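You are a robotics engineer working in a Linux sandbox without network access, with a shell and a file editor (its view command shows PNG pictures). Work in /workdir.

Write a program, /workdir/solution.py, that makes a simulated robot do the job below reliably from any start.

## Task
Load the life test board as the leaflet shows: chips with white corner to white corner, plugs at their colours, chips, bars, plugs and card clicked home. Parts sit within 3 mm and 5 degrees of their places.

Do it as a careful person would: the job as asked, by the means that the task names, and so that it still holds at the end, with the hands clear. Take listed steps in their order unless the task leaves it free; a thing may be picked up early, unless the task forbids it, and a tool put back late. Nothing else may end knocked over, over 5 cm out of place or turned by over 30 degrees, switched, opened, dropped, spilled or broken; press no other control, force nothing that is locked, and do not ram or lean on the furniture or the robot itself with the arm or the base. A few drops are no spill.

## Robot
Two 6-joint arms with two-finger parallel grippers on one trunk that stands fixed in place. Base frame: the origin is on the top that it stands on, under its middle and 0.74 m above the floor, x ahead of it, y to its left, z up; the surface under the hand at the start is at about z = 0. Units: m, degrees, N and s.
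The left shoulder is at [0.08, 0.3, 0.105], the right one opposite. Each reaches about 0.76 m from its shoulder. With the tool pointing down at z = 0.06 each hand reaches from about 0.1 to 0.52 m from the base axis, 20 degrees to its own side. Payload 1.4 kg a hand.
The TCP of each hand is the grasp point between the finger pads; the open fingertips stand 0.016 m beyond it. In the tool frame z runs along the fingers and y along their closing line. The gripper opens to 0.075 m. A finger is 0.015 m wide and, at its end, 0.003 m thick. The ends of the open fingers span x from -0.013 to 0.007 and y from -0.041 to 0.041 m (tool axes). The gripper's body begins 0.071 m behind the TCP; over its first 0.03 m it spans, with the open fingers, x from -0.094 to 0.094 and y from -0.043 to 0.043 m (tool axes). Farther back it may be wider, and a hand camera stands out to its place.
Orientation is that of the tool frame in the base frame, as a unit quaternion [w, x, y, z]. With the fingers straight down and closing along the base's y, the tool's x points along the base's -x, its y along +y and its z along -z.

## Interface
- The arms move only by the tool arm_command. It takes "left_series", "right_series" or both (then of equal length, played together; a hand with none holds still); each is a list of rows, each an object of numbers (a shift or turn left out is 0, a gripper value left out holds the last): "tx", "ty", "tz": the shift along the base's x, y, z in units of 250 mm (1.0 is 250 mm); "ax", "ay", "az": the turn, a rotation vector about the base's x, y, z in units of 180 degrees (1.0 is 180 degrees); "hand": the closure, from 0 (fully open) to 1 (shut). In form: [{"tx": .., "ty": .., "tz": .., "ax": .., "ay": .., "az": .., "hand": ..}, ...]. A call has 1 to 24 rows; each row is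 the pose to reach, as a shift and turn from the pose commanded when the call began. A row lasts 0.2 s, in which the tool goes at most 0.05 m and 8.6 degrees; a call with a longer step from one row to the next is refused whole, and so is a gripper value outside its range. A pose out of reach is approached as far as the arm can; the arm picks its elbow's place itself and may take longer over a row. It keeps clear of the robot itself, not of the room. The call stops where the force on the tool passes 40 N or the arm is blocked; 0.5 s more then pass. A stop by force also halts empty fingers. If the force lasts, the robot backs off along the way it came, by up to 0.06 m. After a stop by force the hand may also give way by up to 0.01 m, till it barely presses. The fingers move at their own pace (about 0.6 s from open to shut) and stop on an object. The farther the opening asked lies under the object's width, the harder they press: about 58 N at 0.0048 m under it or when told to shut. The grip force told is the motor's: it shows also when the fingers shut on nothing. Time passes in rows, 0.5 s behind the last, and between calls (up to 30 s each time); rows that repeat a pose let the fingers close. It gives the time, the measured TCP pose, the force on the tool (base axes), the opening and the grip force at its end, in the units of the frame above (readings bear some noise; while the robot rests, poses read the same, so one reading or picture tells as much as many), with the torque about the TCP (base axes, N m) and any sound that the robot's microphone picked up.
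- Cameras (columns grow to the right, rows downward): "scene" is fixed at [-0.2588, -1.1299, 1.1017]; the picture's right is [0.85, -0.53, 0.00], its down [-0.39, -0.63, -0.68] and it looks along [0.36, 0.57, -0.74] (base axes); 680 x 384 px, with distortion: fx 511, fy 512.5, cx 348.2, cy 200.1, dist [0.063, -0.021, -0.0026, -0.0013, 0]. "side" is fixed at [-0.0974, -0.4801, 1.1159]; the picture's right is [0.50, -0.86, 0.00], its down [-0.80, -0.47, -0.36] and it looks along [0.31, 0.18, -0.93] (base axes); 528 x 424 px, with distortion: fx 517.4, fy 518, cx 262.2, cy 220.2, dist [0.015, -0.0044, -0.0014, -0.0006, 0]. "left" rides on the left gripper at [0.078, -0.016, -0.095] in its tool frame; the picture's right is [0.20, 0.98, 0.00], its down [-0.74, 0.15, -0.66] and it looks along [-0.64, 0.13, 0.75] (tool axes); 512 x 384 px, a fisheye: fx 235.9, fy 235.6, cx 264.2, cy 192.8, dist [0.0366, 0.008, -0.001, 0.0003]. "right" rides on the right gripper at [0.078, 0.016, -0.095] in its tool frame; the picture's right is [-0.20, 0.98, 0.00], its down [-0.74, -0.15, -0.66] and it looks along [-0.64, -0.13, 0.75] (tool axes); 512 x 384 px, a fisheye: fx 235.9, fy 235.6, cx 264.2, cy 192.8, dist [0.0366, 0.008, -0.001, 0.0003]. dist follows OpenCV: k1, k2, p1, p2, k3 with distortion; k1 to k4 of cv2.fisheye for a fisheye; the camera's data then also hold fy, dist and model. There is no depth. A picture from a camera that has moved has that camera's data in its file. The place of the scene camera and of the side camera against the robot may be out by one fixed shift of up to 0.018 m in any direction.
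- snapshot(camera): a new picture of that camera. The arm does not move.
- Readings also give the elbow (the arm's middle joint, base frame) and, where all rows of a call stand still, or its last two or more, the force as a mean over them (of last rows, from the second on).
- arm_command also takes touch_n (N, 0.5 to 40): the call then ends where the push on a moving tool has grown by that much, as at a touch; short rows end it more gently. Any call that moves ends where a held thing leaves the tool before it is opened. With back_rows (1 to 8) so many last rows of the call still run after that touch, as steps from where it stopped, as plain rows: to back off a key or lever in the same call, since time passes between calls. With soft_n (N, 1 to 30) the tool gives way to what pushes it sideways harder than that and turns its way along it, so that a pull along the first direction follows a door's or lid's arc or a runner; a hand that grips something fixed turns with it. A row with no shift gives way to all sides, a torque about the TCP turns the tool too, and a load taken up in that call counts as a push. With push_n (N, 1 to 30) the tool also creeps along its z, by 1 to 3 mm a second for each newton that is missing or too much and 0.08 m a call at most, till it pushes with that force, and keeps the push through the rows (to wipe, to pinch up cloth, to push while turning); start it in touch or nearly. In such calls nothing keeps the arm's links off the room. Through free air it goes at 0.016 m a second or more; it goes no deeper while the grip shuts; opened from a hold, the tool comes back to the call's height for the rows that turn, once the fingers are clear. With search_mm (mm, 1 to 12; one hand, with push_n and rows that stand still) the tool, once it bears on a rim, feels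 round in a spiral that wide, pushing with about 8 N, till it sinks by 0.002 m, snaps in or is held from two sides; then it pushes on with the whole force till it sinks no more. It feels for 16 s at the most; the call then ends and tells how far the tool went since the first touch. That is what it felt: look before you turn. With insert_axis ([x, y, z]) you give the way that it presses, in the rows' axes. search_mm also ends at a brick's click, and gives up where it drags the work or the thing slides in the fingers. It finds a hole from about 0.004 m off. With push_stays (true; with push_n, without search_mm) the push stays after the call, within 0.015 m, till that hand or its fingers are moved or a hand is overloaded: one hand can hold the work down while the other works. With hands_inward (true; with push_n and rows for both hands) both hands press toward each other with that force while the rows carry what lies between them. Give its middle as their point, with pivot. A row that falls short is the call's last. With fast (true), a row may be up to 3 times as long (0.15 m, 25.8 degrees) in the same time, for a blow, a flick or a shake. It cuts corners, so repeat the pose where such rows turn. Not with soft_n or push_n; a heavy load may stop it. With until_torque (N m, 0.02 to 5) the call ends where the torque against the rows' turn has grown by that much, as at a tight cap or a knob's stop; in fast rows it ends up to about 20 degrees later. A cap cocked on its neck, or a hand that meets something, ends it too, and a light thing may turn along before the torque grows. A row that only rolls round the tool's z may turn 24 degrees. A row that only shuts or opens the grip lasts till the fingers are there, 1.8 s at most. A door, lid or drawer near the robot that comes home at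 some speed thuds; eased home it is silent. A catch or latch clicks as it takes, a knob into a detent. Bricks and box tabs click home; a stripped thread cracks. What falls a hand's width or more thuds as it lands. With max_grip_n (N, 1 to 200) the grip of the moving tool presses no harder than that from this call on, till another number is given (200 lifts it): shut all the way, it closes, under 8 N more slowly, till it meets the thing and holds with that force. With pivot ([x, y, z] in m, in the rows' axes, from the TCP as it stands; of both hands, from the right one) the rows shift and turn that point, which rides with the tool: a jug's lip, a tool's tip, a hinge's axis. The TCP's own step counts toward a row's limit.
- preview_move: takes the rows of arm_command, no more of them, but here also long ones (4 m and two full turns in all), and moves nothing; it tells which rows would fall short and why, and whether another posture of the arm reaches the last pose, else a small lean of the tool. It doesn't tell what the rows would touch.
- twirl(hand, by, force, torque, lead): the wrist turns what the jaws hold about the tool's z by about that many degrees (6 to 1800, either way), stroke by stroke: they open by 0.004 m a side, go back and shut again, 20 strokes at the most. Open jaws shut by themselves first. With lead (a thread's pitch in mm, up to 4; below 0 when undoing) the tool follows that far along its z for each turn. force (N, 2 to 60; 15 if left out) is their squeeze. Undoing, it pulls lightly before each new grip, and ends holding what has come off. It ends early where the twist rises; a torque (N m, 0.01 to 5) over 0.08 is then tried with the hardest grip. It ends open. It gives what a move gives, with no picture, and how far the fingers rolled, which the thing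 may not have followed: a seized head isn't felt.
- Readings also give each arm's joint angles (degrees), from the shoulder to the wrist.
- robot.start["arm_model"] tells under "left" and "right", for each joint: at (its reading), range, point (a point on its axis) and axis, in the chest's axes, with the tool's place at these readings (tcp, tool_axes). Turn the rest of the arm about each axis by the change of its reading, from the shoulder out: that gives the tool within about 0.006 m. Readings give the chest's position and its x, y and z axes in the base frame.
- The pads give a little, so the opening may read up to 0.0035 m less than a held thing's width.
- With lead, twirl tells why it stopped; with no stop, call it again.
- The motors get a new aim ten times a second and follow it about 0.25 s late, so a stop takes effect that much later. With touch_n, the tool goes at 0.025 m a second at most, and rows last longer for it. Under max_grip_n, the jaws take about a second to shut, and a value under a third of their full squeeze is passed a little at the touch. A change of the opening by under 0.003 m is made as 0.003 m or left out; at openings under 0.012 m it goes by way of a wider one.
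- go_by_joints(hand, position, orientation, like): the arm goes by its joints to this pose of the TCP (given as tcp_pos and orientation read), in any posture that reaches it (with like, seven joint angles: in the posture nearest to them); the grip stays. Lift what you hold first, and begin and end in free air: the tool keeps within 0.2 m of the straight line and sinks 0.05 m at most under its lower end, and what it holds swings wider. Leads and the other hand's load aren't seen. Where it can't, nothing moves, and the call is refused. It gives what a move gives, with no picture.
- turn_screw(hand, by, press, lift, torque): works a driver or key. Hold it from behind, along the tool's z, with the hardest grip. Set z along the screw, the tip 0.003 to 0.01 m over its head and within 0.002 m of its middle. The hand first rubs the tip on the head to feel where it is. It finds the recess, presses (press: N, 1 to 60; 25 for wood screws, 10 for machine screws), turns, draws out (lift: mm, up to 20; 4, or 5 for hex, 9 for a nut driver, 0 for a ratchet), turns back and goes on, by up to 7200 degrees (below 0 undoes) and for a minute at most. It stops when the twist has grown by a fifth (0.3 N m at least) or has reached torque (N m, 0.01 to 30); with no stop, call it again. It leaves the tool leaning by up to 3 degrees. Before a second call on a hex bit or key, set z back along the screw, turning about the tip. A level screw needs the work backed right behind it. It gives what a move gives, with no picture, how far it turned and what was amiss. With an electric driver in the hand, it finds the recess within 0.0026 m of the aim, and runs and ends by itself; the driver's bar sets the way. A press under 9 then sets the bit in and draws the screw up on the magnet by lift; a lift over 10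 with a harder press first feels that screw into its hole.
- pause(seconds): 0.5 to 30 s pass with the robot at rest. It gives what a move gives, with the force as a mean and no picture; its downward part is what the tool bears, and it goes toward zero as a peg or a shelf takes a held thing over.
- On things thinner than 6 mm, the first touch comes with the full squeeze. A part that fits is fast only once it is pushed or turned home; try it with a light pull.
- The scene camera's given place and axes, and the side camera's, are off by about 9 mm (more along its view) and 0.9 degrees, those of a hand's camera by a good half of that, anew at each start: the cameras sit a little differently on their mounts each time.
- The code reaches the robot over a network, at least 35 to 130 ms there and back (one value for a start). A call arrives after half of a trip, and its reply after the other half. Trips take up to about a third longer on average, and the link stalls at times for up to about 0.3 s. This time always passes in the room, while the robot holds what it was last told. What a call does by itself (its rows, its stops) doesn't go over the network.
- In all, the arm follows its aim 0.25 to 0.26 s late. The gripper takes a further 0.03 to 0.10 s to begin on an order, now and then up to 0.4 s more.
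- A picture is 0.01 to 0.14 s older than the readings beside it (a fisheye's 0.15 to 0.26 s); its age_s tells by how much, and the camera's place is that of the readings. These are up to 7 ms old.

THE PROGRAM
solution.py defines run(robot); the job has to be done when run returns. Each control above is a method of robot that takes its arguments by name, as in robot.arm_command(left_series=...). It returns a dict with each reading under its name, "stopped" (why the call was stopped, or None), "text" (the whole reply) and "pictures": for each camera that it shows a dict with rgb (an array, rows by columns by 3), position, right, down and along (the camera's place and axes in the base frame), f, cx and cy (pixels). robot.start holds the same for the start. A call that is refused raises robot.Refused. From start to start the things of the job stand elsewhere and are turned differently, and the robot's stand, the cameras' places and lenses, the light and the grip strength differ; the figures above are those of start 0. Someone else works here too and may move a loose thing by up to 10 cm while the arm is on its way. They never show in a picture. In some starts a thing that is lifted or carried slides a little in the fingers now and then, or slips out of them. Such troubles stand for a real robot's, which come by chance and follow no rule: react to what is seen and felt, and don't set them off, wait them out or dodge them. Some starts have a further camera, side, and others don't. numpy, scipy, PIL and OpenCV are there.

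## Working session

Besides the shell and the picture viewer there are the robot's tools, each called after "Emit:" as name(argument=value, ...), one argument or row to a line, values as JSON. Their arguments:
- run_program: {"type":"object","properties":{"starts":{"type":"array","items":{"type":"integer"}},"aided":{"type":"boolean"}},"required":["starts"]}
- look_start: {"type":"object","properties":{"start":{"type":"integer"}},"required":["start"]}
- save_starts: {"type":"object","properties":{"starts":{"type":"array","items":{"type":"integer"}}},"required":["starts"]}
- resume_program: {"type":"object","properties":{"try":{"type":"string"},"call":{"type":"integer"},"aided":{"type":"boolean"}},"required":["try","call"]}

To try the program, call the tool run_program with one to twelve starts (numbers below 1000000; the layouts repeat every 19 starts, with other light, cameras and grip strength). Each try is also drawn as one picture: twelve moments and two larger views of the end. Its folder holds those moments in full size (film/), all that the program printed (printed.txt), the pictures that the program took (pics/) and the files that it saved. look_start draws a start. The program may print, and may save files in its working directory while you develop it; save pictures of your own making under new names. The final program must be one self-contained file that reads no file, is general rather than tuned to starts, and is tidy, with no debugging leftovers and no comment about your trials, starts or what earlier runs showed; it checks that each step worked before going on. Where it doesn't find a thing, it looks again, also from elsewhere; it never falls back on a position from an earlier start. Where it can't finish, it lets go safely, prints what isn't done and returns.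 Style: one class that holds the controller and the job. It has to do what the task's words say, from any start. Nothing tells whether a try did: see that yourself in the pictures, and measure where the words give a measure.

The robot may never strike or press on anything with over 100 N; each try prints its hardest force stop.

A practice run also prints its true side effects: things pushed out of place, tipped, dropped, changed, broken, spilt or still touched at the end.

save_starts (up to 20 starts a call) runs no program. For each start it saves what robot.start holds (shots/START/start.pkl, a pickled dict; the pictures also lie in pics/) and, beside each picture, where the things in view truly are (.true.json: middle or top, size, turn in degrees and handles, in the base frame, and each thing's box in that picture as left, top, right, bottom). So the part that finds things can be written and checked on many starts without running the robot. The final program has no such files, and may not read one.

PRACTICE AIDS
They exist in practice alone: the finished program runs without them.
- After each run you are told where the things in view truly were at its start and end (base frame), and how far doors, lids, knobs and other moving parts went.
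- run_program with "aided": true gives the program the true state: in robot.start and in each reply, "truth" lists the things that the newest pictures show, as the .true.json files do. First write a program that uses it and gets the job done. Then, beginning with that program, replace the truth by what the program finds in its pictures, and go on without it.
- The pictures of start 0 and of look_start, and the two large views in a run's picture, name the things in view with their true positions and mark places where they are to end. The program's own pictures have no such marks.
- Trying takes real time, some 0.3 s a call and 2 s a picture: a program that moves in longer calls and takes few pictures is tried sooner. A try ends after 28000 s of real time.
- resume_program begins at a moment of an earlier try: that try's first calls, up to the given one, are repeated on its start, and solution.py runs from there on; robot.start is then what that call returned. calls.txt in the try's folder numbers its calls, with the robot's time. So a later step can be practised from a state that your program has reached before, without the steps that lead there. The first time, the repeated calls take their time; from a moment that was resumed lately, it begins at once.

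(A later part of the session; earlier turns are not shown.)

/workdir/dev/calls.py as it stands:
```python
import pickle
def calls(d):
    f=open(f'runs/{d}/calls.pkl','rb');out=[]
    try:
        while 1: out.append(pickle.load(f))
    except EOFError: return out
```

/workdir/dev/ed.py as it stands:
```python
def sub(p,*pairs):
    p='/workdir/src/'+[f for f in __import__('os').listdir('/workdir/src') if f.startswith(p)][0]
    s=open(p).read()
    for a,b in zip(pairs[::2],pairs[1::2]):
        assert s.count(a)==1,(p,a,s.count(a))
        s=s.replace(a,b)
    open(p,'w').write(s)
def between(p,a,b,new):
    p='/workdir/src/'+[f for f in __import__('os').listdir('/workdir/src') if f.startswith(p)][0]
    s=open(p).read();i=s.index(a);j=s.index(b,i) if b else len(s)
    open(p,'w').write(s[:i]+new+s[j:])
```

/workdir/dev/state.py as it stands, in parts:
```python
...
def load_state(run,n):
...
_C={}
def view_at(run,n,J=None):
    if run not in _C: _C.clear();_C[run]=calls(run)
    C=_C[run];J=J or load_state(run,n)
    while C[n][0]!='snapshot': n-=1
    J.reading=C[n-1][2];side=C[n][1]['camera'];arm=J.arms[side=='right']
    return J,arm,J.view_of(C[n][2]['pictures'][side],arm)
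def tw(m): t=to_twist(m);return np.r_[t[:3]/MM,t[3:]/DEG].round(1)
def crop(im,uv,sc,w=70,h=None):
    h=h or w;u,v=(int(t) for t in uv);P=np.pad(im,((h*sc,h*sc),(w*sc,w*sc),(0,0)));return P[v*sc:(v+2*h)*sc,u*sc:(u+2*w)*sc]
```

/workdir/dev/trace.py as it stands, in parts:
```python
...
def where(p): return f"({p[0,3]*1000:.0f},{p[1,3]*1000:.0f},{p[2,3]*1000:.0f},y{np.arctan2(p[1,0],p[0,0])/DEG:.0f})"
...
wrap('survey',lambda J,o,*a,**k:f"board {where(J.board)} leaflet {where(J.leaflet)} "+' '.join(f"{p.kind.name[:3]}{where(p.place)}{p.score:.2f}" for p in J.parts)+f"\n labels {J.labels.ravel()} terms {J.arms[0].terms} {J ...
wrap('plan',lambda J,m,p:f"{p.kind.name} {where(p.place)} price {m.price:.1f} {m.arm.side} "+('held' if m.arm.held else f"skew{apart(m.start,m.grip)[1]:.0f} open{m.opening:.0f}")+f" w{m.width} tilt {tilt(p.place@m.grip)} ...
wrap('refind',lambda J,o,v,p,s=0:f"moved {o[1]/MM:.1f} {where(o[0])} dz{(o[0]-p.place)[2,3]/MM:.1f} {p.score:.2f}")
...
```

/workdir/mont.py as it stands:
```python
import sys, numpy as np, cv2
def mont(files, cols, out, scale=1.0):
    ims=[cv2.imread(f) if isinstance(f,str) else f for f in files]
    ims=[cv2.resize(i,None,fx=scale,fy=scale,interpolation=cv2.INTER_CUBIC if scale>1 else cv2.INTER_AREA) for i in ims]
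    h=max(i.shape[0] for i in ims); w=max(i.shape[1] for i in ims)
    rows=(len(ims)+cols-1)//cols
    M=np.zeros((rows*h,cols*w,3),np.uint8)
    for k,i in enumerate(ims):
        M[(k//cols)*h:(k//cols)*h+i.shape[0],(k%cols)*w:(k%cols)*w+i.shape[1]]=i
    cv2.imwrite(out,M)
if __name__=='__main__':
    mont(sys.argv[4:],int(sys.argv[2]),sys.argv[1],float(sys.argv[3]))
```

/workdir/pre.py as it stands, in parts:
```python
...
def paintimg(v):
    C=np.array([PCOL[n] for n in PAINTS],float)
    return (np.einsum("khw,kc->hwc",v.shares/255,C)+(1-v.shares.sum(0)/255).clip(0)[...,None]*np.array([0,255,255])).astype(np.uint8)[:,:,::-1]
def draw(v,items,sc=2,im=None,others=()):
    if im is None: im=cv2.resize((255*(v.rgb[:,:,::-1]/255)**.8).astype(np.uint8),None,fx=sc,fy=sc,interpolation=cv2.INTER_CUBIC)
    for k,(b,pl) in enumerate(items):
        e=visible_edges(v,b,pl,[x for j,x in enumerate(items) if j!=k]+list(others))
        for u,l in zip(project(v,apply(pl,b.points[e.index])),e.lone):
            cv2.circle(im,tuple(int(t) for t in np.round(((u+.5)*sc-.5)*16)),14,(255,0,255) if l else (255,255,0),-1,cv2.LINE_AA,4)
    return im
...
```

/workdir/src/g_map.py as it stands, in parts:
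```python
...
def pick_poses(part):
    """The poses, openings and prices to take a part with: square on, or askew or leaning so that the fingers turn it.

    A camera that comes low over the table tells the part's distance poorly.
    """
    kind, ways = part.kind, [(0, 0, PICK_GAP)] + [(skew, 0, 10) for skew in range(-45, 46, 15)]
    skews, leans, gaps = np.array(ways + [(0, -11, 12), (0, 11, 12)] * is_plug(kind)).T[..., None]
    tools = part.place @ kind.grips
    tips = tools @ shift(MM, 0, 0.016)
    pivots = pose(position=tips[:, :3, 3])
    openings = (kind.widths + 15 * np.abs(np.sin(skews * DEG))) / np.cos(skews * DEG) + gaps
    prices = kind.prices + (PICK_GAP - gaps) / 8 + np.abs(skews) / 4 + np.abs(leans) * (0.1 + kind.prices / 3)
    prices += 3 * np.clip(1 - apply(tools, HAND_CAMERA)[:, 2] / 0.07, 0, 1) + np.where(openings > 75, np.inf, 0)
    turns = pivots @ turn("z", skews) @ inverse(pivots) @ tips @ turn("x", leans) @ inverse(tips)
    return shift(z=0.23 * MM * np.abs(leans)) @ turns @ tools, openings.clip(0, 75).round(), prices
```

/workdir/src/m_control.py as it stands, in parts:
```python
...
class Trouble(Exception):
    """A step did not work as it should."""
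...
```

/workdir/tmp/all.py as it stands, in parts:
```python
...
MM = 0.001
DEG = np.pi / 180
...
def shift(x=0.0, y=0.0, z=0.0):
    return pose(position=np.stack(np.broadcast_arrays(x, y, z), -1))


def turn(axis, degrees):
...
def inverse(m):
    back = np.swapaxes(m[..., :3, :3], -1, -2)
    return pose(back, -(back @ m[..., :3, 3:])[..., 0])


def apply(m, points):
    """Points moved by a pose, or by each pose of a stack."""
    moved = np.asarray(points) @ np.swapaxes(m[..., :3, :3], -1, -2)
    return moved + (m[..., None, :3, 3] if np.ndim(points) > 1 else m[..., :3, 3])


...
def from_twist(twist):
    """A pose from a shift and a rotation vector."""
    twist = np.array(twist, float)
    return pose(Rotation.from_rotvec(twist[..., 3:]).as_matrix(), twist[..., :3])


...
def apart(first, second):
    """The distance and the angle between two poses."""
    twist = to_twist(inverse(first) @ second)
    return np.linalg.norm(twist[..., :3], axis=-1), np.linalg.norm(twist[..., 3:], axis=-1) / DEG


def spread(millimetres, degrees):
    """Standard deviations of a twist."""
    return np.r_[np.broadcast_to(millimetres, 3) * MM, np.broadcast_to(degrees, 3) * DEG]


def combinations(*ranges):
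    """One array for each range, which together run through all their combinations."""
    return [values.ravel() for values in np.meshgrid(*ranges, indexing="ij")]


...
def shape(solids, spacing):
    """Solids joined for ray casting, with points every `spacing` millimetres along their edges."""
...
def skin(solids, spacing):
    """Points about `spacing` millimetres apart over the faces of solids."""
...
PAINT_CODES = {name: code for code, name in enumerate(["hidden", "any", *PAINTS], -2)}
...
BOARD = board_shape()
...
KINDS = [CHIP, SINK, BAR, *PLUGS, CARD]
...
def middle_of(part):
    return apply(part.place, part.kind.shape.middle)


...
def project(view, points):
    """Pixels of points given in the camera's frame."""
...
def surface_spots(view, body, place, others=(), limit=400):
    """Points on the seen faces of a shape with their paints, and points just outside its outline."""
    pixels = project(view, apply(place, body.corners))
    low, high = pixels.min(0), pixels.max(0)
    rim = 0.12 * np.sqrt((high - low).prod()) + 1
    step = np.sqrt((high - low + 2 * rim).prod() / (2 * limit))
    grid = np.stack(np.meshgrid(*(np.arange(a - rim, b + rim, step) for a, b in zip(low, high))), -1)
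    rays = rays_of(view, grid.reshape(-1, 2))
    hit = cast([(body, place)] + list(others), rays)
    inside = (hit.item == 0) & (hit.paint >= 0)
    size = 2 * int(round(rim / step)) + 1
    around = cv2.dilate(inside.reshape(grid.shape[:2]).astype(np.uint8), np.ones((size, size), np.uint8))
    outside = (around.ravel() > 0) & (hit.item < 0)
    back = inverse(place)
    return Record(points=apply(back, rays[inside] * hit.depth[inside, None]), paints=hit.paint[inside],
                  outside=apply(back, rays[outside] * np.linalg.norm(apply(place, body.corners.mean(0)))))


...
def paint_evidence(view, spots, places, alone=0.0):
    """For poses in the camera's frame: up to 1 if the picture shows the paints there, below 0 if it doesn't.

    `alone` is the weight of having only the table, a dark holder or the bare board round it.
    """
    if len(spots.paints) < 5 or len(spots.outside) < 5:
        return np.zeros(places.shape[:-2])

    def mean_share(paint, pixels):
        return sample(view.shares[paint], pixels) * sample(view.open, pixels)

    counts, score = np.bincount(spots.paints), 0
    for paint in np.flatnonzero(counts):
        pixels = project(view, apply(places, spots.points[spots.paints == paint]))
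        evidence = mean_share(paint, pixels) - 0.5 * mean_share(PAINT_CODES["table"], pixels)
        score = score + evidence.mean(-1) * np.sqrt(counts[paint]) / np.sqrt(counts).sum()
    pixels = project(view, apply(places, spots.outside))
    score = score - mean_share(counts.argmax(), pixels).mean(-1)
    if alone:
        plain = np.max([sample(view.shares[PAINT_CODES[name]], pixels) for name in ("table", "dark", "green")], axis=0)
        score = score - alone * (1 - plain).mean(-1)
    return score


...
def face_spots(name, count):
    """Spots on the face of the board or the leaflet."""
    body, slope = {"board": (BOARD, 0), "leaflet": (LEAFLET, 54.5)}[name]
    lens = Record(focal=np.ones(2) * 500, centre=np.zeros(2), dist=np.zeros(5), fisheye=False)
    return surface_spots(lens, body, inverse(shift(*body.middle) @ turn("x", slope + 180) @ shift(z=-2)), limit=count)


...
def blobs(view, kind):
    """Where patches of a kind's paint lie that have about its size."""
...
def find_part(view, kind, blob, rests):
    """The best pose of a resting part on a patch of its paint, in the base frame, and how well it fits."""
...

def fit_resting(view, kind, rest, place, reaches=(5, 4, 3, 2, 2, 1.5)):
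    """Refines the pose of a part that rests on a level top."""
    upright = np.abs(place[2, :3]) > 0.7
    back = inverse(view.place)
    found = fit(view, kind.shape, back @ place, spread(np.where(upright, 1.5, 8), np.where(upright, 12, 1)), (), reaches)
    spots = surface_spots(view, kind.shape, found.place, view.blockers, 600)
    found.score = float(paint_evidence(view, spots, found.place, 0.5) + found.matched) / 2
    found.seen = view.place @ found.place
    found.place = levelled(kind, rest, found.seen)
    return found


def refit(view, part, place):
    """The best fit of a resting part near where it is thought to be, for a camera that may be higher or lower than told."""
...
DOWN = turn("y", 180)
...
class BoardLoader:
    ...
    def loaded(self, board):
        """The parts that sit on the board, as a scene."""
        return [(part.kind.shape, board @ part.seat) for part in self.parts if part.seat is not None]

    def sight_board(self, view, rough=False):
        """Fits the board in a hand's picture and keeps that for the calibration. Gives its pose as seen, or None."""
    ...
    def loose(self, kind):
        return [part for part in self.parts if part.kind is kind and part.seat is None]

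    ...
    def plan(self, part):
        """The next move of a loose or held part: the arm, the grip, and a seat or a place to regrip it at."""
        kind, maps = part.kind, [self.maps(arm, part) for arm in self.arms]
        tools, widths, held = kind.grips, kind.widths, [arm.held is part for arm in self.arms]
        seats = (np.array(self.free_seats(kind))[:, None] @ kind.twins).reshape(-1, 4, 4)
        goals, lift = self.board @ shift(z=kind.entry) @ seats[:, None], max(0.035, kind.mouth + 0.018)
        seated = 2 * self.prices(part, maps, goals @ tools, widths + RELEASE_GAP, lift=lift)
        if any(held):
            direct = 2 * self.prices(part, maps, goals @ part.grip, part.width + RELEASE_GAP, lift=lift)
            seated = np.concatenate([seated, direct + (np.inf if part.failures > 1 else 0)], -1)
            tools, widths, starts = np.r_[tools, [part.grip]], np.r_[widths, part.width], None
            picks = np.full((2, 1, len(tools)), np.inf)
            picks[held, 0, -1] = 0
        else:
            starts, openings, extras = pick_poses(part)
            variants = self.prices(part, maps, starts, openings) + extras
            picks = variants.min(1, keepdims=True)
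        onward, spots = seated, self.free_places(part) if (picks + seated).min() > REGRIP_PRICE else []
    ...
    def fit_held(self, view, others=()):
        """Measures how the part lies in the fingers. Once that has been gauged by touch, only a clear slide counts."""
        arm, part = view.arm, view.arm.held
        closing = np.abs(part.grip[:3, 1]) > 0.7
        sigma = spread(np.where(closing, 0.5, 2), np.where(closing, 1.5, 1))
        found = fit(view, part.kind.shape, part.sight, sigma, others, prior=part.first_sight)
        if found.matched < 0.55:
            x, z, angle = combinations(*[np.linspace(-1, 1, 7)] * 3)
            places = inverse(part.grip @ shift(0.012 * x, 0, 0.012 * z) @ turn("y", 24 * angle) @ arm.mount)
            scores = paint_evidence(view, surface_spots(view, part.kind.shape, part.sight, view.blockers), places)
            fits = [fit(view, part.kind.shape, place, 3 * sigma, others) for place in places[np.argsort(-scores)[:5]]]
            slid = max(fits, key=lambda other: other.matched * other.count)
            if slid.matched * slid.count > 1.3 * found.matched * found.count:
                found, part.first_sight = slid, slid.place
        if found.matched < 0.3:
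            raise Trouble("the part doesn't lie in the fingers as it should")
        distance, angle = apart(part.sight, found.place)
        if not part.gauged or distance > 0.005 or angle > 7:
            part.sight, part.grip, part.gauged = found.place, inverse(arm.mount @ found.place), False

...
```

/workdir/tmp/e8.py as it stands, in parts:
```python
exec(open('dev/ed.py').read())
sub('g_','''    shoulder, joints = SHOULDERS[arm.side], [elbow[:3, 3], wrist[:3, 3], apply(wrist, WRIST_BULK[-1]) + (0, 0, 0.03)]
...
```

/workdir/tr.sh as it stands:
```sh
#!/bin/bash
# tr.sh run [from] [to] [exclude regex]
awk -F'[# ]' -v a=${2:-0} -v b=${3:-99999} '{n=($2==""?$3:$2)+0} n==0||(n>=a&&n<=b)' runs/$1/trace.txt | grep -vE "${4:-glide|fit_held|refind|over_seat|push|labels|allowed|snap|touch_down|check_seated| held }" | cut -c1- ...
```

```bash
cd /workdir && W=130 ./tr.sh 030_start107 666 735 "labels|over_seat|glide free"; cat tmp/v8.py
```

```text
#666 t875 glide touch off [0.1 0.2 -0.3] rot [0.1 -0. 0.1] F [-0.1, 0.5, -0.2]
#666 t875 plan red plug (368,-374,7,y9) price 17.3 right skew0 open44 w26 tilt 35>55 to (260,-385,0,y120) spot
#670 t886 refind moved 36.2 (375,-409,7,y8) dz0.0 0.68
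#670 TROUBLE Trouble('the part needs another grip') < load step pick
#671 t888 glide touch off [-1.3 0.4 -2.7] rot [0.2 0.2 0.2] F [0.4, 1.3, -1.3]
#671 t888 plan red plug (375,-409,7,y8) price 26.2 right skew30 open49 w26 tilt 49>41 to (295,-315,0,y0) spot
#675 t898 refind moved 3.9 (372,-412,7,y7) dz0.3 0.94
#679 t902 refind moved 0.6 (372,-412,8,y7) dz0.7 0.93
#682 t904 glide touch off [-1.6 -0.4 -0.2] rot [0.4 0.3 -0.2] F [-2.1, 1.7, 3.6]
#684 TROUBLE Trouble("the fingers didn't close on the part") < load step pick
#685 t908 glide touch off [-0.3 0.2 -0.8] rot [-0. -0. 0.] F [0.4, -0.5, -1.0]
#685 t908 plan red plug (372,-412,7,y7) price 28.3 right skew30 open49 w26 tilt 49>41 to (365,-280,0,y0) spot
#688 t915 refind moved 2.0 (373,-413,8,y7) dz0.6 0.93
#692 t918 refind moved 0.9 (373,-412,8,y7) dz0.5 0.92
#695 t922 glide touch off [-0.2 1.3 -0.1] rot [-0.3 0.3 -0.2] F [0.0, 0.0, 0.7]
#697 TROUBLE Trouble("the fingers didn't close on the part") < load step pick
#698 t925 glide touch off [-0. -0.1 0.8] rot [-0. -0.1 0.] F [0.7, -0.3, -2.5]
#698 t925 plan red plug (373,-412,7,y7) price 27.6 right skew30 open49 w26 tilt 49>41 to (260,-385,0,y0) spot
#701 t932 refind moved 4.0 (377,-412,7,y8) dz0.5 0.93
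#705 t935 refind moved 1.6 (376,-411,7,y8) dz0.4 0.92
#708 t938 glide touch off [-0.2 -1.1 -0.4] rot [0.2 -0. 0.2] F [-1.9, 0.3, 3.0]
#710 TROUBLE Trouble("the fingers didn't close on the part") < load step pick
#711 t942 glide touch off [0.3 0.4 -0.3] rot [-0.2 -0.1 -0.1] F [-0.7, -0.9, -0.6]
#711 t942 plan red plug (376,-411,7,y8) price 30.1 right skew30 open49 w26 tilt 49>41 to (260,-280,0,y30) spot
#714 t948 refind moved 1.9 (377,-412,8,y8) dz0.5 0.93
#718 t952 refind moved 1.1 (376,-411,8,y8) dz0.5 0.94
#721 t955 glide touch off [-0.4 0.1 0.2] rot [0. -0.2 0.3] F [-0.3, 0.2, 1.8]
#723 TROUBLE Trouble("the fingers didn't close on the part") < load step pick
#724 t959 glide touch off [0.7 -0.3 0.3] rot [0. -0. 0.] F [-0.4, -0.4, -1.6]
#724 t959 plan red plug (376,-411,7,y8) price 28.6 right skew30 open49 w26 tilt 49>41 to (260,-315,0,y0) spot
#727 t965 refind moved 1.1 (377,-412,8,y8) dz0.6 0.95
#731 t968 refind moved 1.5 (376,-411,7,y8) dz0.5 0.92
#734 t971 glide touch off [0.3 -0.9 -0.] rot [0. -0.2 0.] F [0.4, 0.8, 0.9]
CRASH ne 1703, in g| o=f(self,*a,**k);m=after(self,o,*a,**k)| ~~~~~^^^^^^^^^^^^^^^| File "solution.py", line 1710, in <lambda>| wr
END cpu 163 MB 322 missing [0, 0, 0, 0, 0, 0, 1]
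exec(open('pre.py').read()); exec(open('dev/state.py').read())
run=sys.argv[1];ims=[]
for n in map(int,sys.argv[2:]):
    J,arm,v=view_at(run,n)
    im=(255*(v.rgb[:,:,::-1]/255)**.7).astype(np.uint8)
    ims.append(cv2.resize(im[100:384,110:420],None,fx=2,fy=2,interpolation=cv2.INTER_CUBIC))
    if arm.held: print(n,'tips in part frame',(apply(arm.held.grip,np.array([[.0071,0,.016],[-.0052,0,.016]]))/MM).round(1).tolist(),'tool',tw(J.tool(arm)),J.motors(arm).round())
cv2.imwrite('tmp/o.png',np.hstack(ims))
```

```bash
cd /workdir && python - <<'E'
exec(open('pre.py').read()); exec(open('dev/state.py').read())
C=calls('030_start107')
for n in (682,683,684,696,709,722,735,736): print(n,C[n][0],C[n][2].get('right_width'),C[n][2].get('right_finger_force'),C[n][2].get('t'))
E
python tmp/v8.py 030_start107 679 738
```

```text
682 arm_command 0.049 0.1 904.4
683 arm_command 0.0304 50.3 905.9
684 arm_command 0.0495 0.0 907.0
696 arm_command 0.0303 49.4 923.0
709 arm_command 0.0306 49.9 939.6
722 arm_command 0.0304 49.9 956.2
735 arm_command 0.0252 49.8 972.0
736 arm_command 0.0252 50.7 973.8
738 tips in part frame [[-0.0, 5.9, 23.8], [-0.0, -3.4, 15.7]] tool [ 366.1 -383.1   51.8   58.1  120.7  -27.5] [ -1.  -9. 139.  14. 126.  34.]
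```

View /workdir/tmp/o.png

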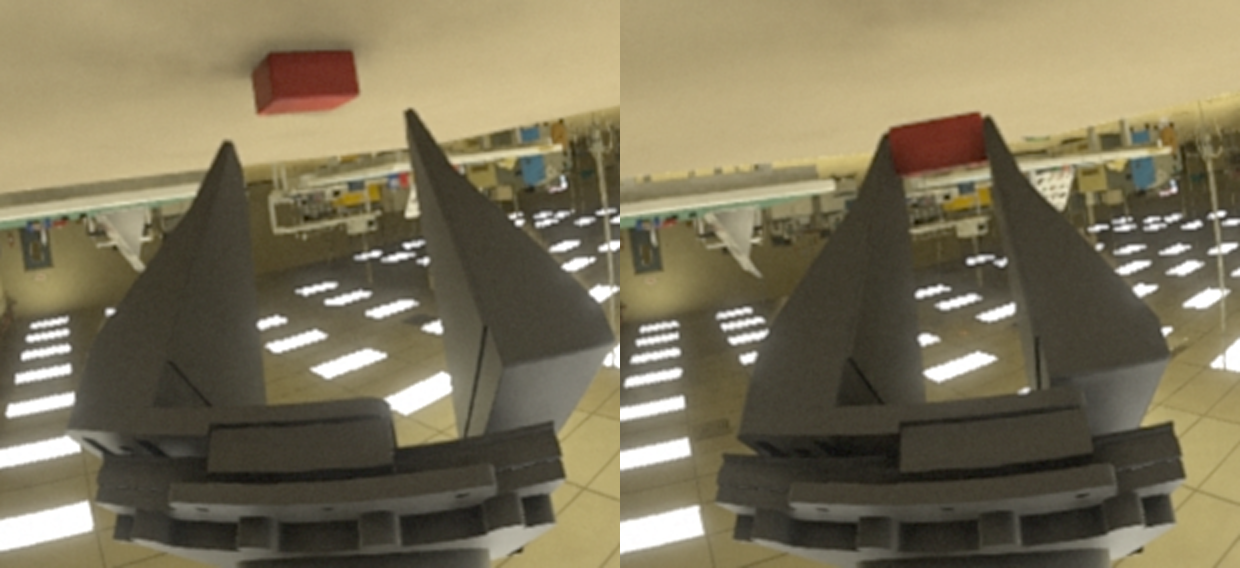

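```bash
cd /workdir && W=130 ./tr.sh 030_start107 793 850 "labels|over_seat|glide free|CRASH"; W=130 ./tr.sh 030_start107 850 950 "labels|over_seat|glide|fit_held|CRASH"; python tmp/v8.py 030_start107 820 828
```

```text
#793 t1053 glide touch off [0.4 0.4 -1.8] rot [0.2 0.1 0.1] F [0.0, -1.0, -1.4]
#793 t1053 plan pattern card (357,-226,4,y78) price 1.4 right skew0 open62 w44 tilt 0>0 to (255,-184,18,y90) seat
#797 t1059 refind moved 3.8 (358,-229,2,y78) dz-2.0 0.70
#801 t1062 refind moved 1.6 (358,-227,2,y77) dz-1.8 0.71
#804 t1065 glide touch off [0.3 0.1 1.1] rot [0.2 -0.2 -0.1] F [0.1, 0.4, 0.9]
#806 t1068 glide touch off [-1. -1. -1.5] rot [0. -0. 0.2] F [-0.5, -0.7, -1.2]
#808 t1070 fit_held [1.4 -0.2 2.6 -0.2 -1.8 0.4] w43.2 m0.81
#808 t1070 plan pattern card (358,-228,4,y77) price 1.0 right held w44 tilt 2>2 to (255,-184,18,y90) seat
#811 t1072 fit_held [1.5 -0. 2.9 -0.2 -2.2 0.3] w43.2 m0.85
#815 t1077 fit_held [1.5 -0.1 2.8 -0.3 -2.1 0.2] w43.2 m0.71
#818 t1080 glide touch off [0.1 0.2 7.6] rot [0.1 -0.1 0.1] F [1.1, 0.4, 9.4]
#820 t1082 fit_held [-1.7 0. -0.4 0.6 4.5 0.9] w43.2 m0.78
#820 t1082 touch_down pattern RIM [-0.9 3.6 -3. 0.7 6.5 0.4]
#821 t1083 glide touch off [-0.9 -1. -0.3] rot [-0.2 0. -0.1] F [0.4, 0.2, -1.5]
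#823 t1084 fit_held [-1.7 0. -0.4 0.6 4.5 0.9] w43.2 m0.72
#826 t1089 glide touch off [-0.1 0. 6.8] rot [0. 0.3 0.1] F [0.4, 0.0, 9.7]
#828 t1090 fit_held [-1.7 0. -0.4 0.6 4.5 0.9] w43.2 m0.66
#828 t1090 touch_down pattern [0. 0. 0.] [-0.6 1. 0.1 -0.4 0.7 0.1]
#829 t1092 glide touch off [-0.6 -0.2 -0.8] rot [-0.1 0.2 -0.1] F [0.9, 0.9, -1.1]
#831 t1093 fit_held [-1.7 0. -0.4 0.6 4.5 0.9] w43.2 m0.58
#834 t1097 glide touch off [-0.6 0.1 7.] rot [-0. 0. -0.1] F [0.2, -0.5, 8.8]
#836 t1098 fit_held [-1.7 0. -0.4 0.6 4.5 0.9] w43.2 m0.68
#836 t1098 touch_down pattern [0.2 -0.8 0.] [-0.2 -0.4 -0. -0.1 0. -0.]
#837 t1099 glide touch off [-1.4 -2. -1.6] rot [-0.3 0.3 0.1] F [-1.8, -0.1, -1.8]
#839 t1100 fit_held [-1.7 0. -0.4 0.6 4.5 0.9] w43.2 m0.62
#842 t1105 glide touch off [-0.8 -1. 7.1] rot [-0.2 0.1 0.3] F [-0.6, 0.0, 9.6]
#844 t1106 fit_held [-0.1 -0.2 0.2 -0.4 -0.1 -0.2] w43.2 m0.75
#844 t1106 touch_down pattern [0.8 -0.3 0.] [-1.1 0.8 0. -0.2 0.2 -0.4]
#845 t1107 glide touch off [-0.8 -1.2 -1.4] rot [-0.3 0.3 0.1] F [0.4, 0.7, -1.1]
#847 t1109 fit_held [-0.1 -0.2 0.2 -0.4 -0.1 -0.2] w43.2 m0.69
#850 t1112 glide touch off [-0.5 0.7 7.2] rot [-0.1 -0.2 -0.2] F [2.6, 0.0, 8.9]
END cpu 163 MB 322 missing [0, 0, 0, 0, 0, 0, 1]
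#852 t1114 touch_down pattern [1.6 -0.5 0.] [1.1 -0.5 -0.1 -0. 0. -0.]
#860 t1121 touch_down pattern [1.3 0.1 0.] [-0.7 1.2 -0.2 0. 0.2 -0.1]
#868 t1129 touch_down pattern [1.9 -0.2 0.] [1. 1.9 -0.2 0.2 0.2 0.1]
#876 t1137 touch_down pattern [1.6 -0.9 0.] [2.3 -1.2 0. -0.4 -0.2 -0.1]
#884 t1145 touch_down pattern [0.7 -0.1 0.] [-0.3 0.6 -0. -0.5 0.3 -0.1]
#892 t1153 touch_down pattern [1.4 -0.2 0.] [0.6 1.2 -0.2 -0. 0.3 0.1]
#900 t1161 touch_down pattern [-0.4 -1.5 0.] [-0.9 -0.4 -0.2 -0.2 0.1 -0.]
#908 t1169 touch_down pattern [1.3 -0.9 0.] [1. 0.2 -0.5 0.4 0.1 0.1]
#916 t1177 touch_down pattern [0.4 -2.3 0.] [0.5 -1.5 -0.1 -0.4 -0.1 -0.]
#924 t1185 touch_down pattern [-0.3 -2.2 0.] [-0.3 -2.1 -0. -0.5 -0.1 -0.]
#932 t1192 touch_down pattern [-0.4 -1.6 0.] [-0.6 -0.9 -0.4 0. 0.2 -0.]
#940 t1200 touch_down pattern [0.4 -0.6 0.5] [-1. -0. -0.3 0.1 0.2 0.3]
#941 TROUBLE Trouble("the part doesn't enter its seat") < load step insert enter
END cpu 163 MB 322 missing [0, 0, 0, 0, 0, 0, 1]
820 tips in part frame [[-5.8, 0.0, 46.7], [6.5, -0.0, 46.3]] tool [ 252.1 -179.1   89.9  125.9 -127.1    3.6] [ 43.  -2. 115.  67.  92. -52.]
828 tips in part frame [[-5.8, 0.0, 46.7], [6.5, -0.0, 46.3]] tool [ 254.3 -185.9   90.  -123.5  125.8    2.5] [ 38.  -7. 119.  64.  88. -56.]
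```

View /workdir/tmp/o.png

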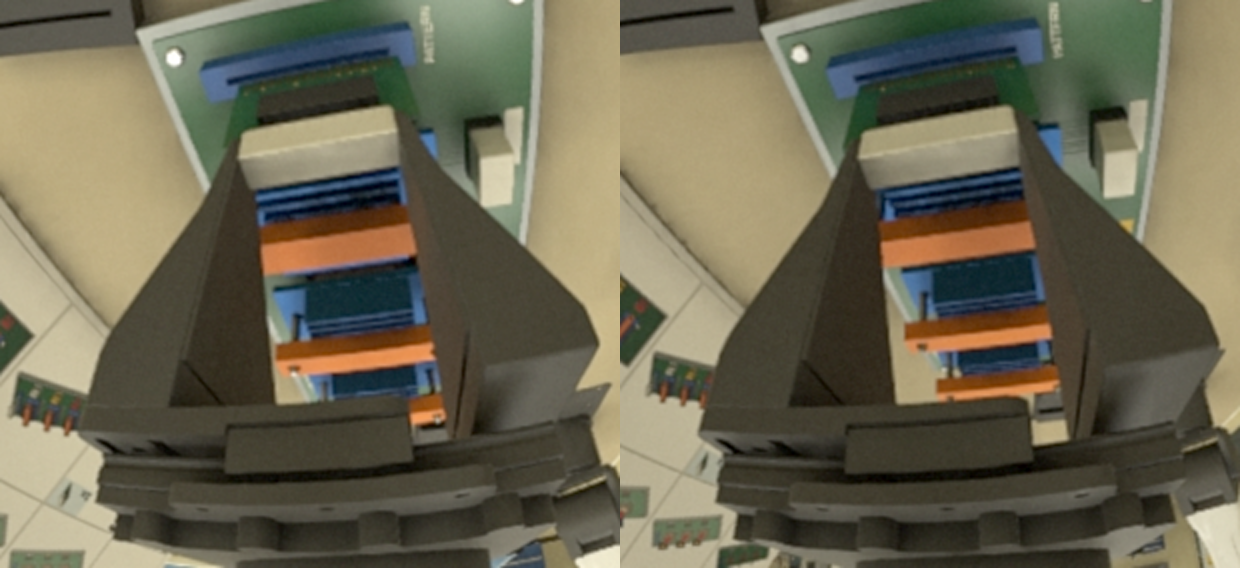

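```bash
cd /workdir && cat > tmp/x1.py <<'E'
exec(open('pre.py').read()); exec(open('dev/state.py').read())
run,a,b=sys.argv[1],int(sys.argv[2]),int(sys.argv[3]);show=eval(sys.argv[4]);C=calls(run);_C[run]=C;J=load_state(run,a);ims=[]
LAST=[];_fit=fit
def fit(*a,**k):
    LAST.append(_fit(*a,**k));return LAST[-1]
for n in range(a,b):
    if C[n][0]!='snapshot': continue
    J,arm,v=view_at(run,n,J);part=arm.held;B=J.sight_board(v);board=inverse(v.place)@B if B is not None else None;O=[(BOARD,board)]+J.loaded(board) if B is not None else []
    old=part.sight;LAST.clear();J.fit_held(v,O);f=LAST[0]
    foot=project(v,f.place[:3,3]);head=project(v,apply(f.place,(0,0,part.kind.skin[:,2].max())))
    print(n,len(LAST),f'm{f.matched:.2f}',f.count,'foot',foot.round(1),'head',head.round(1),'dist %.1f'%(np.linalg.norm(f.place[:3,3])/MM),tw(inverse(part.first_sight)@f.place))
    if n in show: ims.append(crop(draw(v,[(part.kind.shape,f.place)],5,others=O),(foot+head)/2,5,62,45))
if ims: cv2.imwrite('tmp/o.png',np.vstack([np.hstack(ims[i:i+2]) for i in range(0,len(ims),2)]))
E
python tmp/x1.py 030_start107 808 880 "(815,820,828,852)"
```

```text
808 1 m0.81 199 foot [268.4 135.2] head [269.7 179.4] dist 175.6 [ 1.4 -0.2  2.6 -0.2 -1.8  0.4]
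811 1 m0.85 189 foot [268.6 135.5] head [269.7 179.3] dist 175.4 [ 1.5 -0.   2.9 -0.1 -2.2  0.4]
815 1 m0.78 171 foot [268.9 135.3] head [268.5 179.5] dist 176.2 [ 1.9  0.1  2.1  0.8 -1.9  0.8]
820 6 m0.54 167 foot [268.5 133.4] head [268.9 179.9] dist 176.7 [ 2.4 -0.2  1.5 -0.2 -4.3 -0.3]
823 1 m0.79 198 foot [269.  135.1] head [268.2 179.6] dist 175.9 [ 3.2  0.1  2.8  0.2 -6.3 -0.2]
828 1 m0.67 185 foot [268.2 129.3] head [269.3 180.5] dist 176.9 [-0.   0.2 -0.3  0.3  0.3  0.1]
831 1 m0.59 173 foot [268.4 129. ] head [269.3 180.5] dist 176.5 [-0.4  0.4 -0.1  0.5  0.5  0.2]
836 1 m0.71 175 foot [268.4 129.2] head [269.3 180.6] dist 176.6 [-0.3  0.3 -0.   0.5  0.3  0.3]
839 1 m0.70 166 foot [269.  135.2] head [268.4 179.6] dist 176.2 [ 3.4 -0.   2.6  0.1 -6.3 -0.4]
844 1 m0.77 203 foot [268.1 129.6] head [269.4 180.5] dist 177.1 [ 0.2  0.  -0.3  0.1  0.1 -0.1]
847 1 m0.68 179 foot [269.1 135.2] head [268.3 179.6] dist 176.0 [ 3.3  0.1  2.7  0.2 -6.3 -0.3]
852 1 m0.62 147 foot [268.5 128.8] head [269.3 180.6] dist 176.5 [-0.5  0.5 -0.1  0.6  0.6  0.2]
855 1 m0.61 165 foot [268.4 128.2] head [269.2 180.6] dist 176.1 [-1.1  0.6  0.1  0.8  1.2  0.6]
860 1 m0.67 188 foot [268.2 129.5] head [269.2 180.6] dist 176.8 [ 0.   0.2 -0.1  0.3  0.1  0.1]
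863 1 m0.64 165 foot [268.9 135.2] head [269.2 179.5] dist 175.8 [ 3.2 -0.1  3.  -0.5 -6.4 -0.7]
868 1 m0.64 176 foot [268.5 128.9] head [269.3 180.6] dist 176.4 [-0.5  0.5  0.   0.6  0.5  0.2]
871 6 m0.33 150 foot [268.7 129.6] head [269.  180.7] dist 176.1 [ 1.8 -0.1  1.9 -0.  -3.5 -0. ]
876 1 m0.62 138 foot [268.7 128.8] head [269.3 180.5] dist 176.7 [ 1.5  0.   1.1 -0.  -2.6 -0.2]
879 6 m0.55 124 foot [268.3 126.3] head [269.7 180.5] dist 176.8 [ 0.1  0.1 -0.   0.   0.1 -0.2]
```

View /workdir/tmp/o.png

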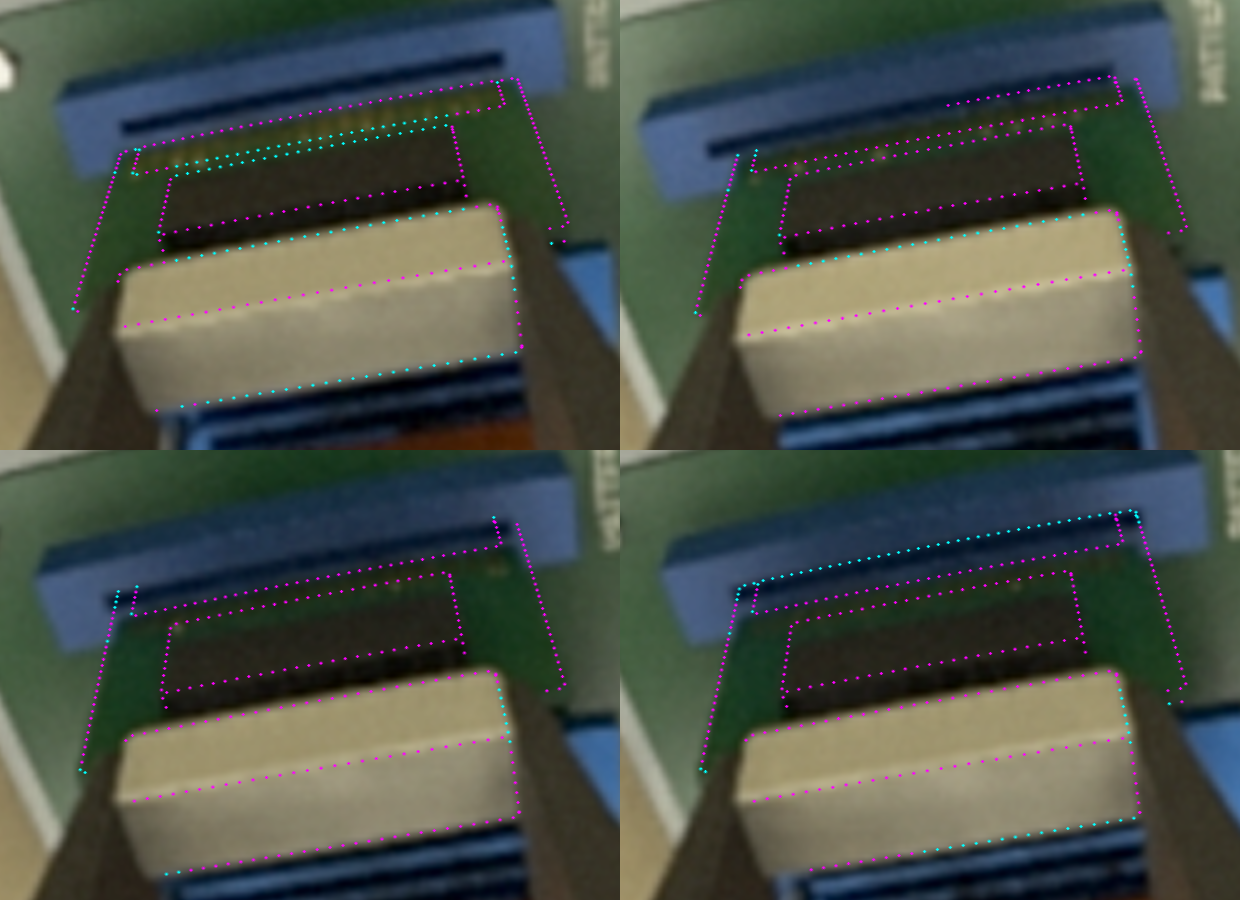

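```bash
cd /workdir && cat > tmp/x2.py <<'E'
exec(open('pre.py').read()); exec(open('dev/state.py').read())
run='030_start107';C=calls(run);_C[run]=C;J=load_state(run,808)
J,arm,v=view_at(run,811,J);part=arm.held;J.fit_held(v);true=part.sight
wrong=part.first_sight@from_twist(np.r_[np.array([-1.7,0,-.4])*MM,np.array([.6,4.5,.9])*DEG])
for n in range(811,880):
    if C[n][0]!='snapshot': continue
    J,arm,v=view_at(run,n,J);B=J.sight_board(v);board=inverse(v.place)@B;O=[(BOARD,board)]+J.loaded(board);out=[]
    for P in (true,wrong):
        f=fit(v,part.kind.shape,P,spread(1,1),O,(1.5,1.5));e=paint_evidence(v,surface_spots(v,part.kind.shape,f.place,v.blockers,600),f.place)
        out.append(f'm{f.matched:.2f} n{f.count} e{e:.2f} {project(v,f.place[:3,3])[1]:.1f}')
    print(n,*out,sep=' | ')
J,arm,v=view_at(run,828,J);cv2.imwrite('tmp/o.png',crop(cv2.resize(paintimg(v),None,fx=4,fy=4,interpolation=0),(268,160),4,70,60))
E
python tmp/x2.py
```

```text
811 | m0.81 n187 e0.68 135.5 | m0.70 n166 e0.59 129.2
815 | m0.67 n173 e0.73 135.4 | m0.68 n167 e0.65 129.0
820 | m0.61 n160 e0.73 135.0 | m0.80 n205 e0.67 129.6
823 | m0.75 n207 e0.73 135.3 | m0.59 n190 e0.65 129.0
828 | m0.69 n184 e0.72 135.6 | m0.68 n186 e0.65 129.4
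831 | m0.71 n189 e0.73 135.4 | m0.67 n181 e0.64 128.9
836 | m0.69 n181 e0.71 135.5 | m0.72 n177 e0.63 129.2
839 | m0.67 n173 e0.72 135.3 | m0.47 n153 e0.63 128.8
844 | m0.53 n140 e0.71 134.8 | m0.76 n195 e0.65 129.6
847 | m0.67 n175 e0.72 135.3 | m0.48 n155 e0.63 128.9
852 | m0.58 n148 e0.70 135.2 | m0.65 n160 e0.62 128.9
855 | m0.53 n142 e0.72 134.8 | m0.66 n171 e0.63 128.2
860 | m0.59 n152 e0.70 134.9 | m0.68 n189 e0.65 129.5
863 | m0.66 n175 e0.73 135.4 | m0.66 n159 e0.64 128.9
868 | m0.68 n188 e0.71 135.3 | m0.62 n172 e0.63 128.9
871 | m0.35 n144 e0.73 135.0 | m0.31 n136 e0.67 129.5
876 | m0.57 n154 e0.68 135.2 | m0.65 n144 e0.61 129.0
879 | m0.36 n124 e0.72 135.0 | m0.32 n124 e0.67 129.7
```

View /workdir/tmp/o.png

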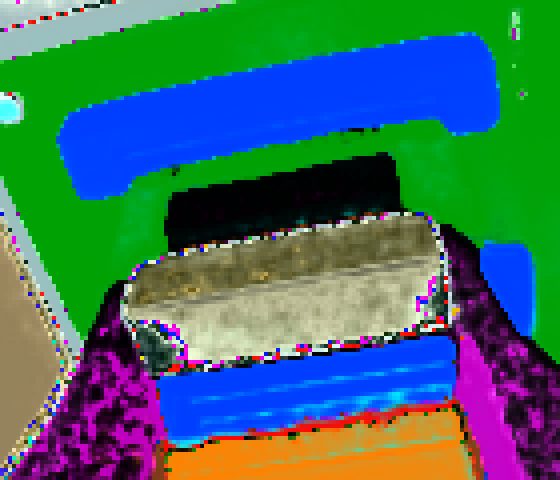

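```bash
cd /workdir && cat > tmp/e9.py <<'E'
exec(open('dev/ed.py').read())
between('p_','''        found = fit(view, part.kind.shape, part.sight, sigma, others, prior''','''        distance, angle = apart(part.sight''','''        found = fit_part(view, part.kind, part.sight, sigma, others, prior=part.first_sight)
        if found.matched < 0.55:
            x, z, angle = combinations(*[np.linspace(-1, 1, 7)] * 3)
            places = inverse(part.grip @ shift(0.012 * x, 0, 0.012 * z) @ turn("y", 24 * angle) @ arm.mount)
            scores = paint_evidence(view, surface_spots(view, part.kind.shape, part.sight, view.blockers), places)
            fits = [fit_part(view, part.kind, place, 3 * sigma, others) for place in places[np.argsort(-scores)[:5]]]
            fits = [other for other in fits if other.evidence > found.evidence]
            slid = max(fits, key=lambda other: other.matched * other.count, default=found)
            if slid.matched * slid.count > 1.3 * found.matched * found.count:
                found, part.first_sight = slid, slid.place
        if found.score < 0.3:
            raise Trouble("the part doesn't lie in the fingers as it should")
''')
between('e_','def fit_resting(','    found.seen =','''def fit_part(view, kind, place, sigma, others=(), alone=0.0, **terms):
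    """As `fit`, with a score for how well both the edges and the paints agree."""
    found = fit(view, kind.shape, place, sigma, others, **terms)
    spots = surface_spots(view, kind.shape, found.place, view.blockers, 600)
    found.evidence = float(paint_evidence(view, spots, found.place, alone))
    found.score = (found.evidence + found.matched) / 2
    return found


def fit_resting(view, kind, rest, place, reaches=(5, 4, 3, 2, 2, 1.5)):
    """Refines the pose of a part that rests on a level top."""
    upright = np.abs(place[2, :3]) > 0.7
    sigma = spread(np.where(upright, 1.5, 8), np.where(upright, 12, 1))
    found = fit_part(view, kind, inverse(view.place) @ place, sigma, alone=0.5, reaches=reaches)
''')
sub('g_','np.abs(skews) / 4 + np.abs(leans)','np.abs(skews) * kind.widths ** 2 / 1000\n    prices += np.abs(leans)')
sub('o_','direct + (np.inf if part.failures > 1 else 0)','direct + 50 * (part.failures > 1)')
E
python tmp/e9.py; sed -i "s/('held' if m.arm.held else/('held' if J.holder() else/" dev/trace.py; W=150 ./tr.sh 030_start109 509 521 "glide|labels|END"; W=150 ./tr.sh 030_start109 592 603 "glide|labels|survey|END";W=150 ./tr.sh 030_start109 675 692 "glide|labels|survey|END"; W=150 ./tr.sh 030_start106 583 690 "glide|labels|survey|END"; cat > tmp/x3.py <<'E'
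exec(open('pre.py').read()); exec(open('dev/state.py').read())
ims=[]
for run,n in eval(sys.argv[1]):
    J,arm,v=view_at(run,n);kind=KINDS[int(sys.argv[2])];part=J.loose(kind)[0];P=inverse(v.place)@part.place;uv=project(v,apply(P,kind.shape.middle))
    fs=[fit_resting(v,kind,part.place,part.place),refit(v,part,part.place)]+[find_part(v,kind,b,kind.rests) for b in blobs(v,kind) if np.linalg.norm(b.spot-middle_of(part))<.03]
    print(run,n,[f and f'm{f.matched:.2f} e{f.evidence:.2f}' for f in fs],v.table)
    f=max(filter(None,fs),key=lambda f:f.score)
    ims.append(np.vstack([crop(draw(v,[(kind.shape,inverse(v.place)@f.seen)],4),uv,4,50,45),crop(cv2.resize(paintimg(v),None,fx=4,fy=4,interpolation=0),uv,4,50,45)]))
cv2.imwrite('tmp/o.png',np.hstack(ims))
E
python tmp/x3.py "[('030_start109',520),('030_start109',602),('030_start106',590)]" 3
```

```text
#509 t593 plan white plug (33,-85,7,y-30) price 16.8 right skew0 open44 w26 tilt 49>41 to (190,-70,0,y-120) spot
#516 t626 refind moved 4.4 (30,-82,6,y-29) dz-1.5 0.50
#520 TROUBLE Trouble("the part isn't where it was") < load step pick refind
#592 t710 plan white plug (32,-83,7,y-30) price 19.6 right skew0 open44 w26 tilt 49>41 to (190,-35,0,y-150) spot
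#598 t744 refind moved 2.2 (31,-82,6,y-30) dz-1.5 0.52
#602 TROUBLE Trouble("the part isn't where it was") < load step pick refind
#675 t830 plan white plug (31,-83,7,y-30) price 22.4 right skew0 open36 w26 tilt 49>41 to (190,-70,0,y-120) spot
#681 t864 refind moved 2.3 (30,-84,5,y-29) dz-1.6 0.49
#685 t867 refind moved 2.6 (32,-84,5,y-32) dz-1.7 0.43
#692 t873 fit_held [-0.2 0.8 1.2 0.4 -0.2 -0.1] w25.3 m0.69
#692 t873 plan white plug (32,-84,7,y-32) price 13.1 right held w26 tilt 48>42 to (225,-35,0,y-150) spot
#583 t726 plan white plug (225,-87,7,y0) price 17.4 right skew0 open44 w26 tilt 49>41 to (260,-105,0,y-150) spot
#586 t733 refind moved 10.1 (227,-79,3,y1) dz-3.7 0.54
#590 TROUBLE Trouble("the part isn't where it was") < load step pick refind
#662 t818 plan white plug (225,-89,7,y-1) price 19.9 right skew0 open44 w26 tilt 49>41 to (190,-70,0,y-120) spot
#668 t838 refind moved 1.7 (223,-88,7,y-0) dz-0.3 0.54
#672 t842 refind moved 11.2 (225,-78,5,y1) dz-2.0 0.47
#672 TROUBLE Trouble('the part has moved') < load step pick
#673 t844 plan white plug (225,-78,7,y1) price 20.5 right skew0 open44 w26 tilt 49>41 to (190,-70,0,y-120) spot
#676 t846 refind moved 9.8 (224,-87,6,y-0) dz-0.8 0.50
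#680 t849 refind moved 2.1 (224,-88,7,y1) dz-0.5 0.46
#687 t856 fit_held [-0.1 0.2 -0.4 -0.2 -0.1 0.8] w25.1 m0.71
#687 t856 plan white plug (224,-88,7,y1) price 11.5 right held w26 tilt 49>41 to (190,-70,0,y-150) spot
#690 t863 fit_held [-0.1 0.1 -1.8 -0. -0.1 0.1] w25.1 m1.00
030_start109 520 ['m0.78 e-0.18', 'm0.82 e-0.19', None] [115.997 100.675  63.567]
030_start109 602 ['m0.88 e-0.23', 'm0.71 e-0.02'] [104.472  90.314  56.591]
030_start106 590 ['m0.85 e-0.12', 'm0.54 e-0.11'] [143.012 125.469  80.592]
```

View /workdir/tmp/o.png

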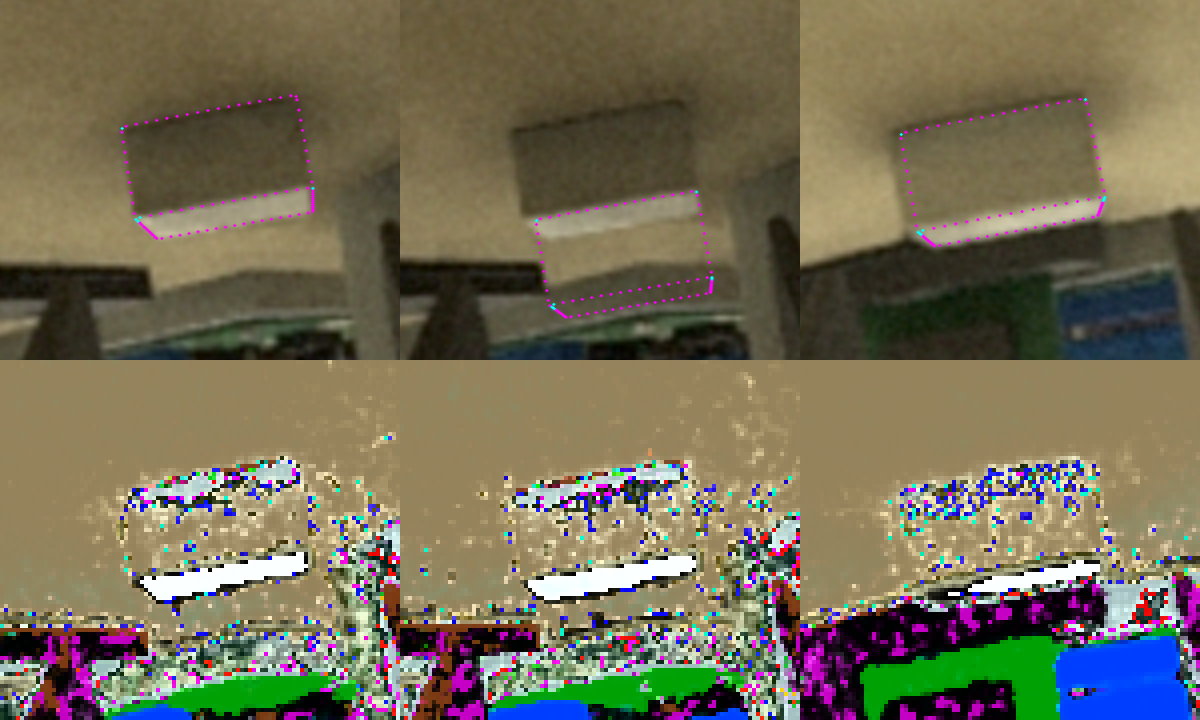

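```bash
cd /workdir && cat > tmp/e10.py <<'E'
exec(open('dev/ed.py').read())
sub('d_','''    """Points on the seen faces of a shape with their paints, and points just outside its outline."""''',
'''    """Points on the seen faces of a shape with their paints, and points just outside its outline.

    White that doesn't face up is marked as shaded, since it may take on the table's colour.
    """''',
'''    back = inverse(place)
    return Record(points=apply(back, rays[inside] * hit.depth[inside, None]), paints=hit.paint[inside],
''','''    back, shaded = inverse(place), (hit.paint == PAINT_CODES["white"]) & (hit.normal @ view.place[2, :3] < 0.4)
    return Record(points=apply(back, rays[inside] * hit.depth[inside, None]), paints=hit.paint[inside], shaded=shaded[inside],
''')
sub('e_','''        score = score + evidence.mean''','''        evidence = np.maximum(evidence, np.where(spots.shaded[spots.paints == paint], 0.3, -1))
        score = score + evidence.mean''','fisheye=False)','fisheye=False, place=DOWN)')
sub('p_','if found.score < 0.3:','if max(found.matched, found.evidence) < 0.3:','other.evidence > found.evidence','other.evidence >= found.evidence')
E
python tmp/e10.py; python tmp/x3.py "[('030_start109',520),('030_start109',602),('030_start106',590),('030_start106',586),('030_start106',672)]" 3; python tmp/x1.py 030_start107 808 850 "()" | cut -c1-60
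```

```text
030_start109 520 ['m0.78 e0.30', 'm0.82 e0.29', None] [115.997 100.675  63.567]
030_start109 602 ['m0.88 e0.24', 'm0.88 e0.24'] [104.472  90.314  56.591]
030_start106 590 ['m0.85 e0.30', 'm0.88 e0.30'] [143.012 125.469  80.592]
030_start106 586 ['m0.87 e0.43', 'm0.85 e0.42', 'm0.87 e0.47'] [172.193 151.24   98.745]
030_start106 672 ['m0.88 e0.32', 'm0.72 e0.30'] [152.967 133.962  86.016]
808 1 m0.81 199 foot [268.4 135.2] head [269.7 179.4] dist 1
811 1 m0.85 189 foot [268.6 135.5] head [269.7 179.3] dist 1
815 1 m0.78 171 foot [268.9 135.3] head [268.5 179.5] dist 1
820 6 m0.54 167 foot [268.5 133.4] head [268.9 179.9] dist 1
823 1 m0.72 198 foot [268.6 135.2] head [269.8 179.3] dist 1
828 1 m0.68 183 foot [267.6 129.5] head [269.6 180.5] dist 1
831 1 m0.58 172 foot [268.2 129.1] head [269.4 180.5] dist 1
836 1 m0.69 171 foot [267.9 129.4] head [269.6 180.5] dist 1
839 1 m0.59 165 foot [268.5 135.3] head [270.2 179.3] dist 1
844 6 m0.54 172 foot [268.1 130.5] head [269.5 180.4] dist 1
847 1 m0.66 174 foot [269.  135.2] head [268.5 179.6] dist 1
```

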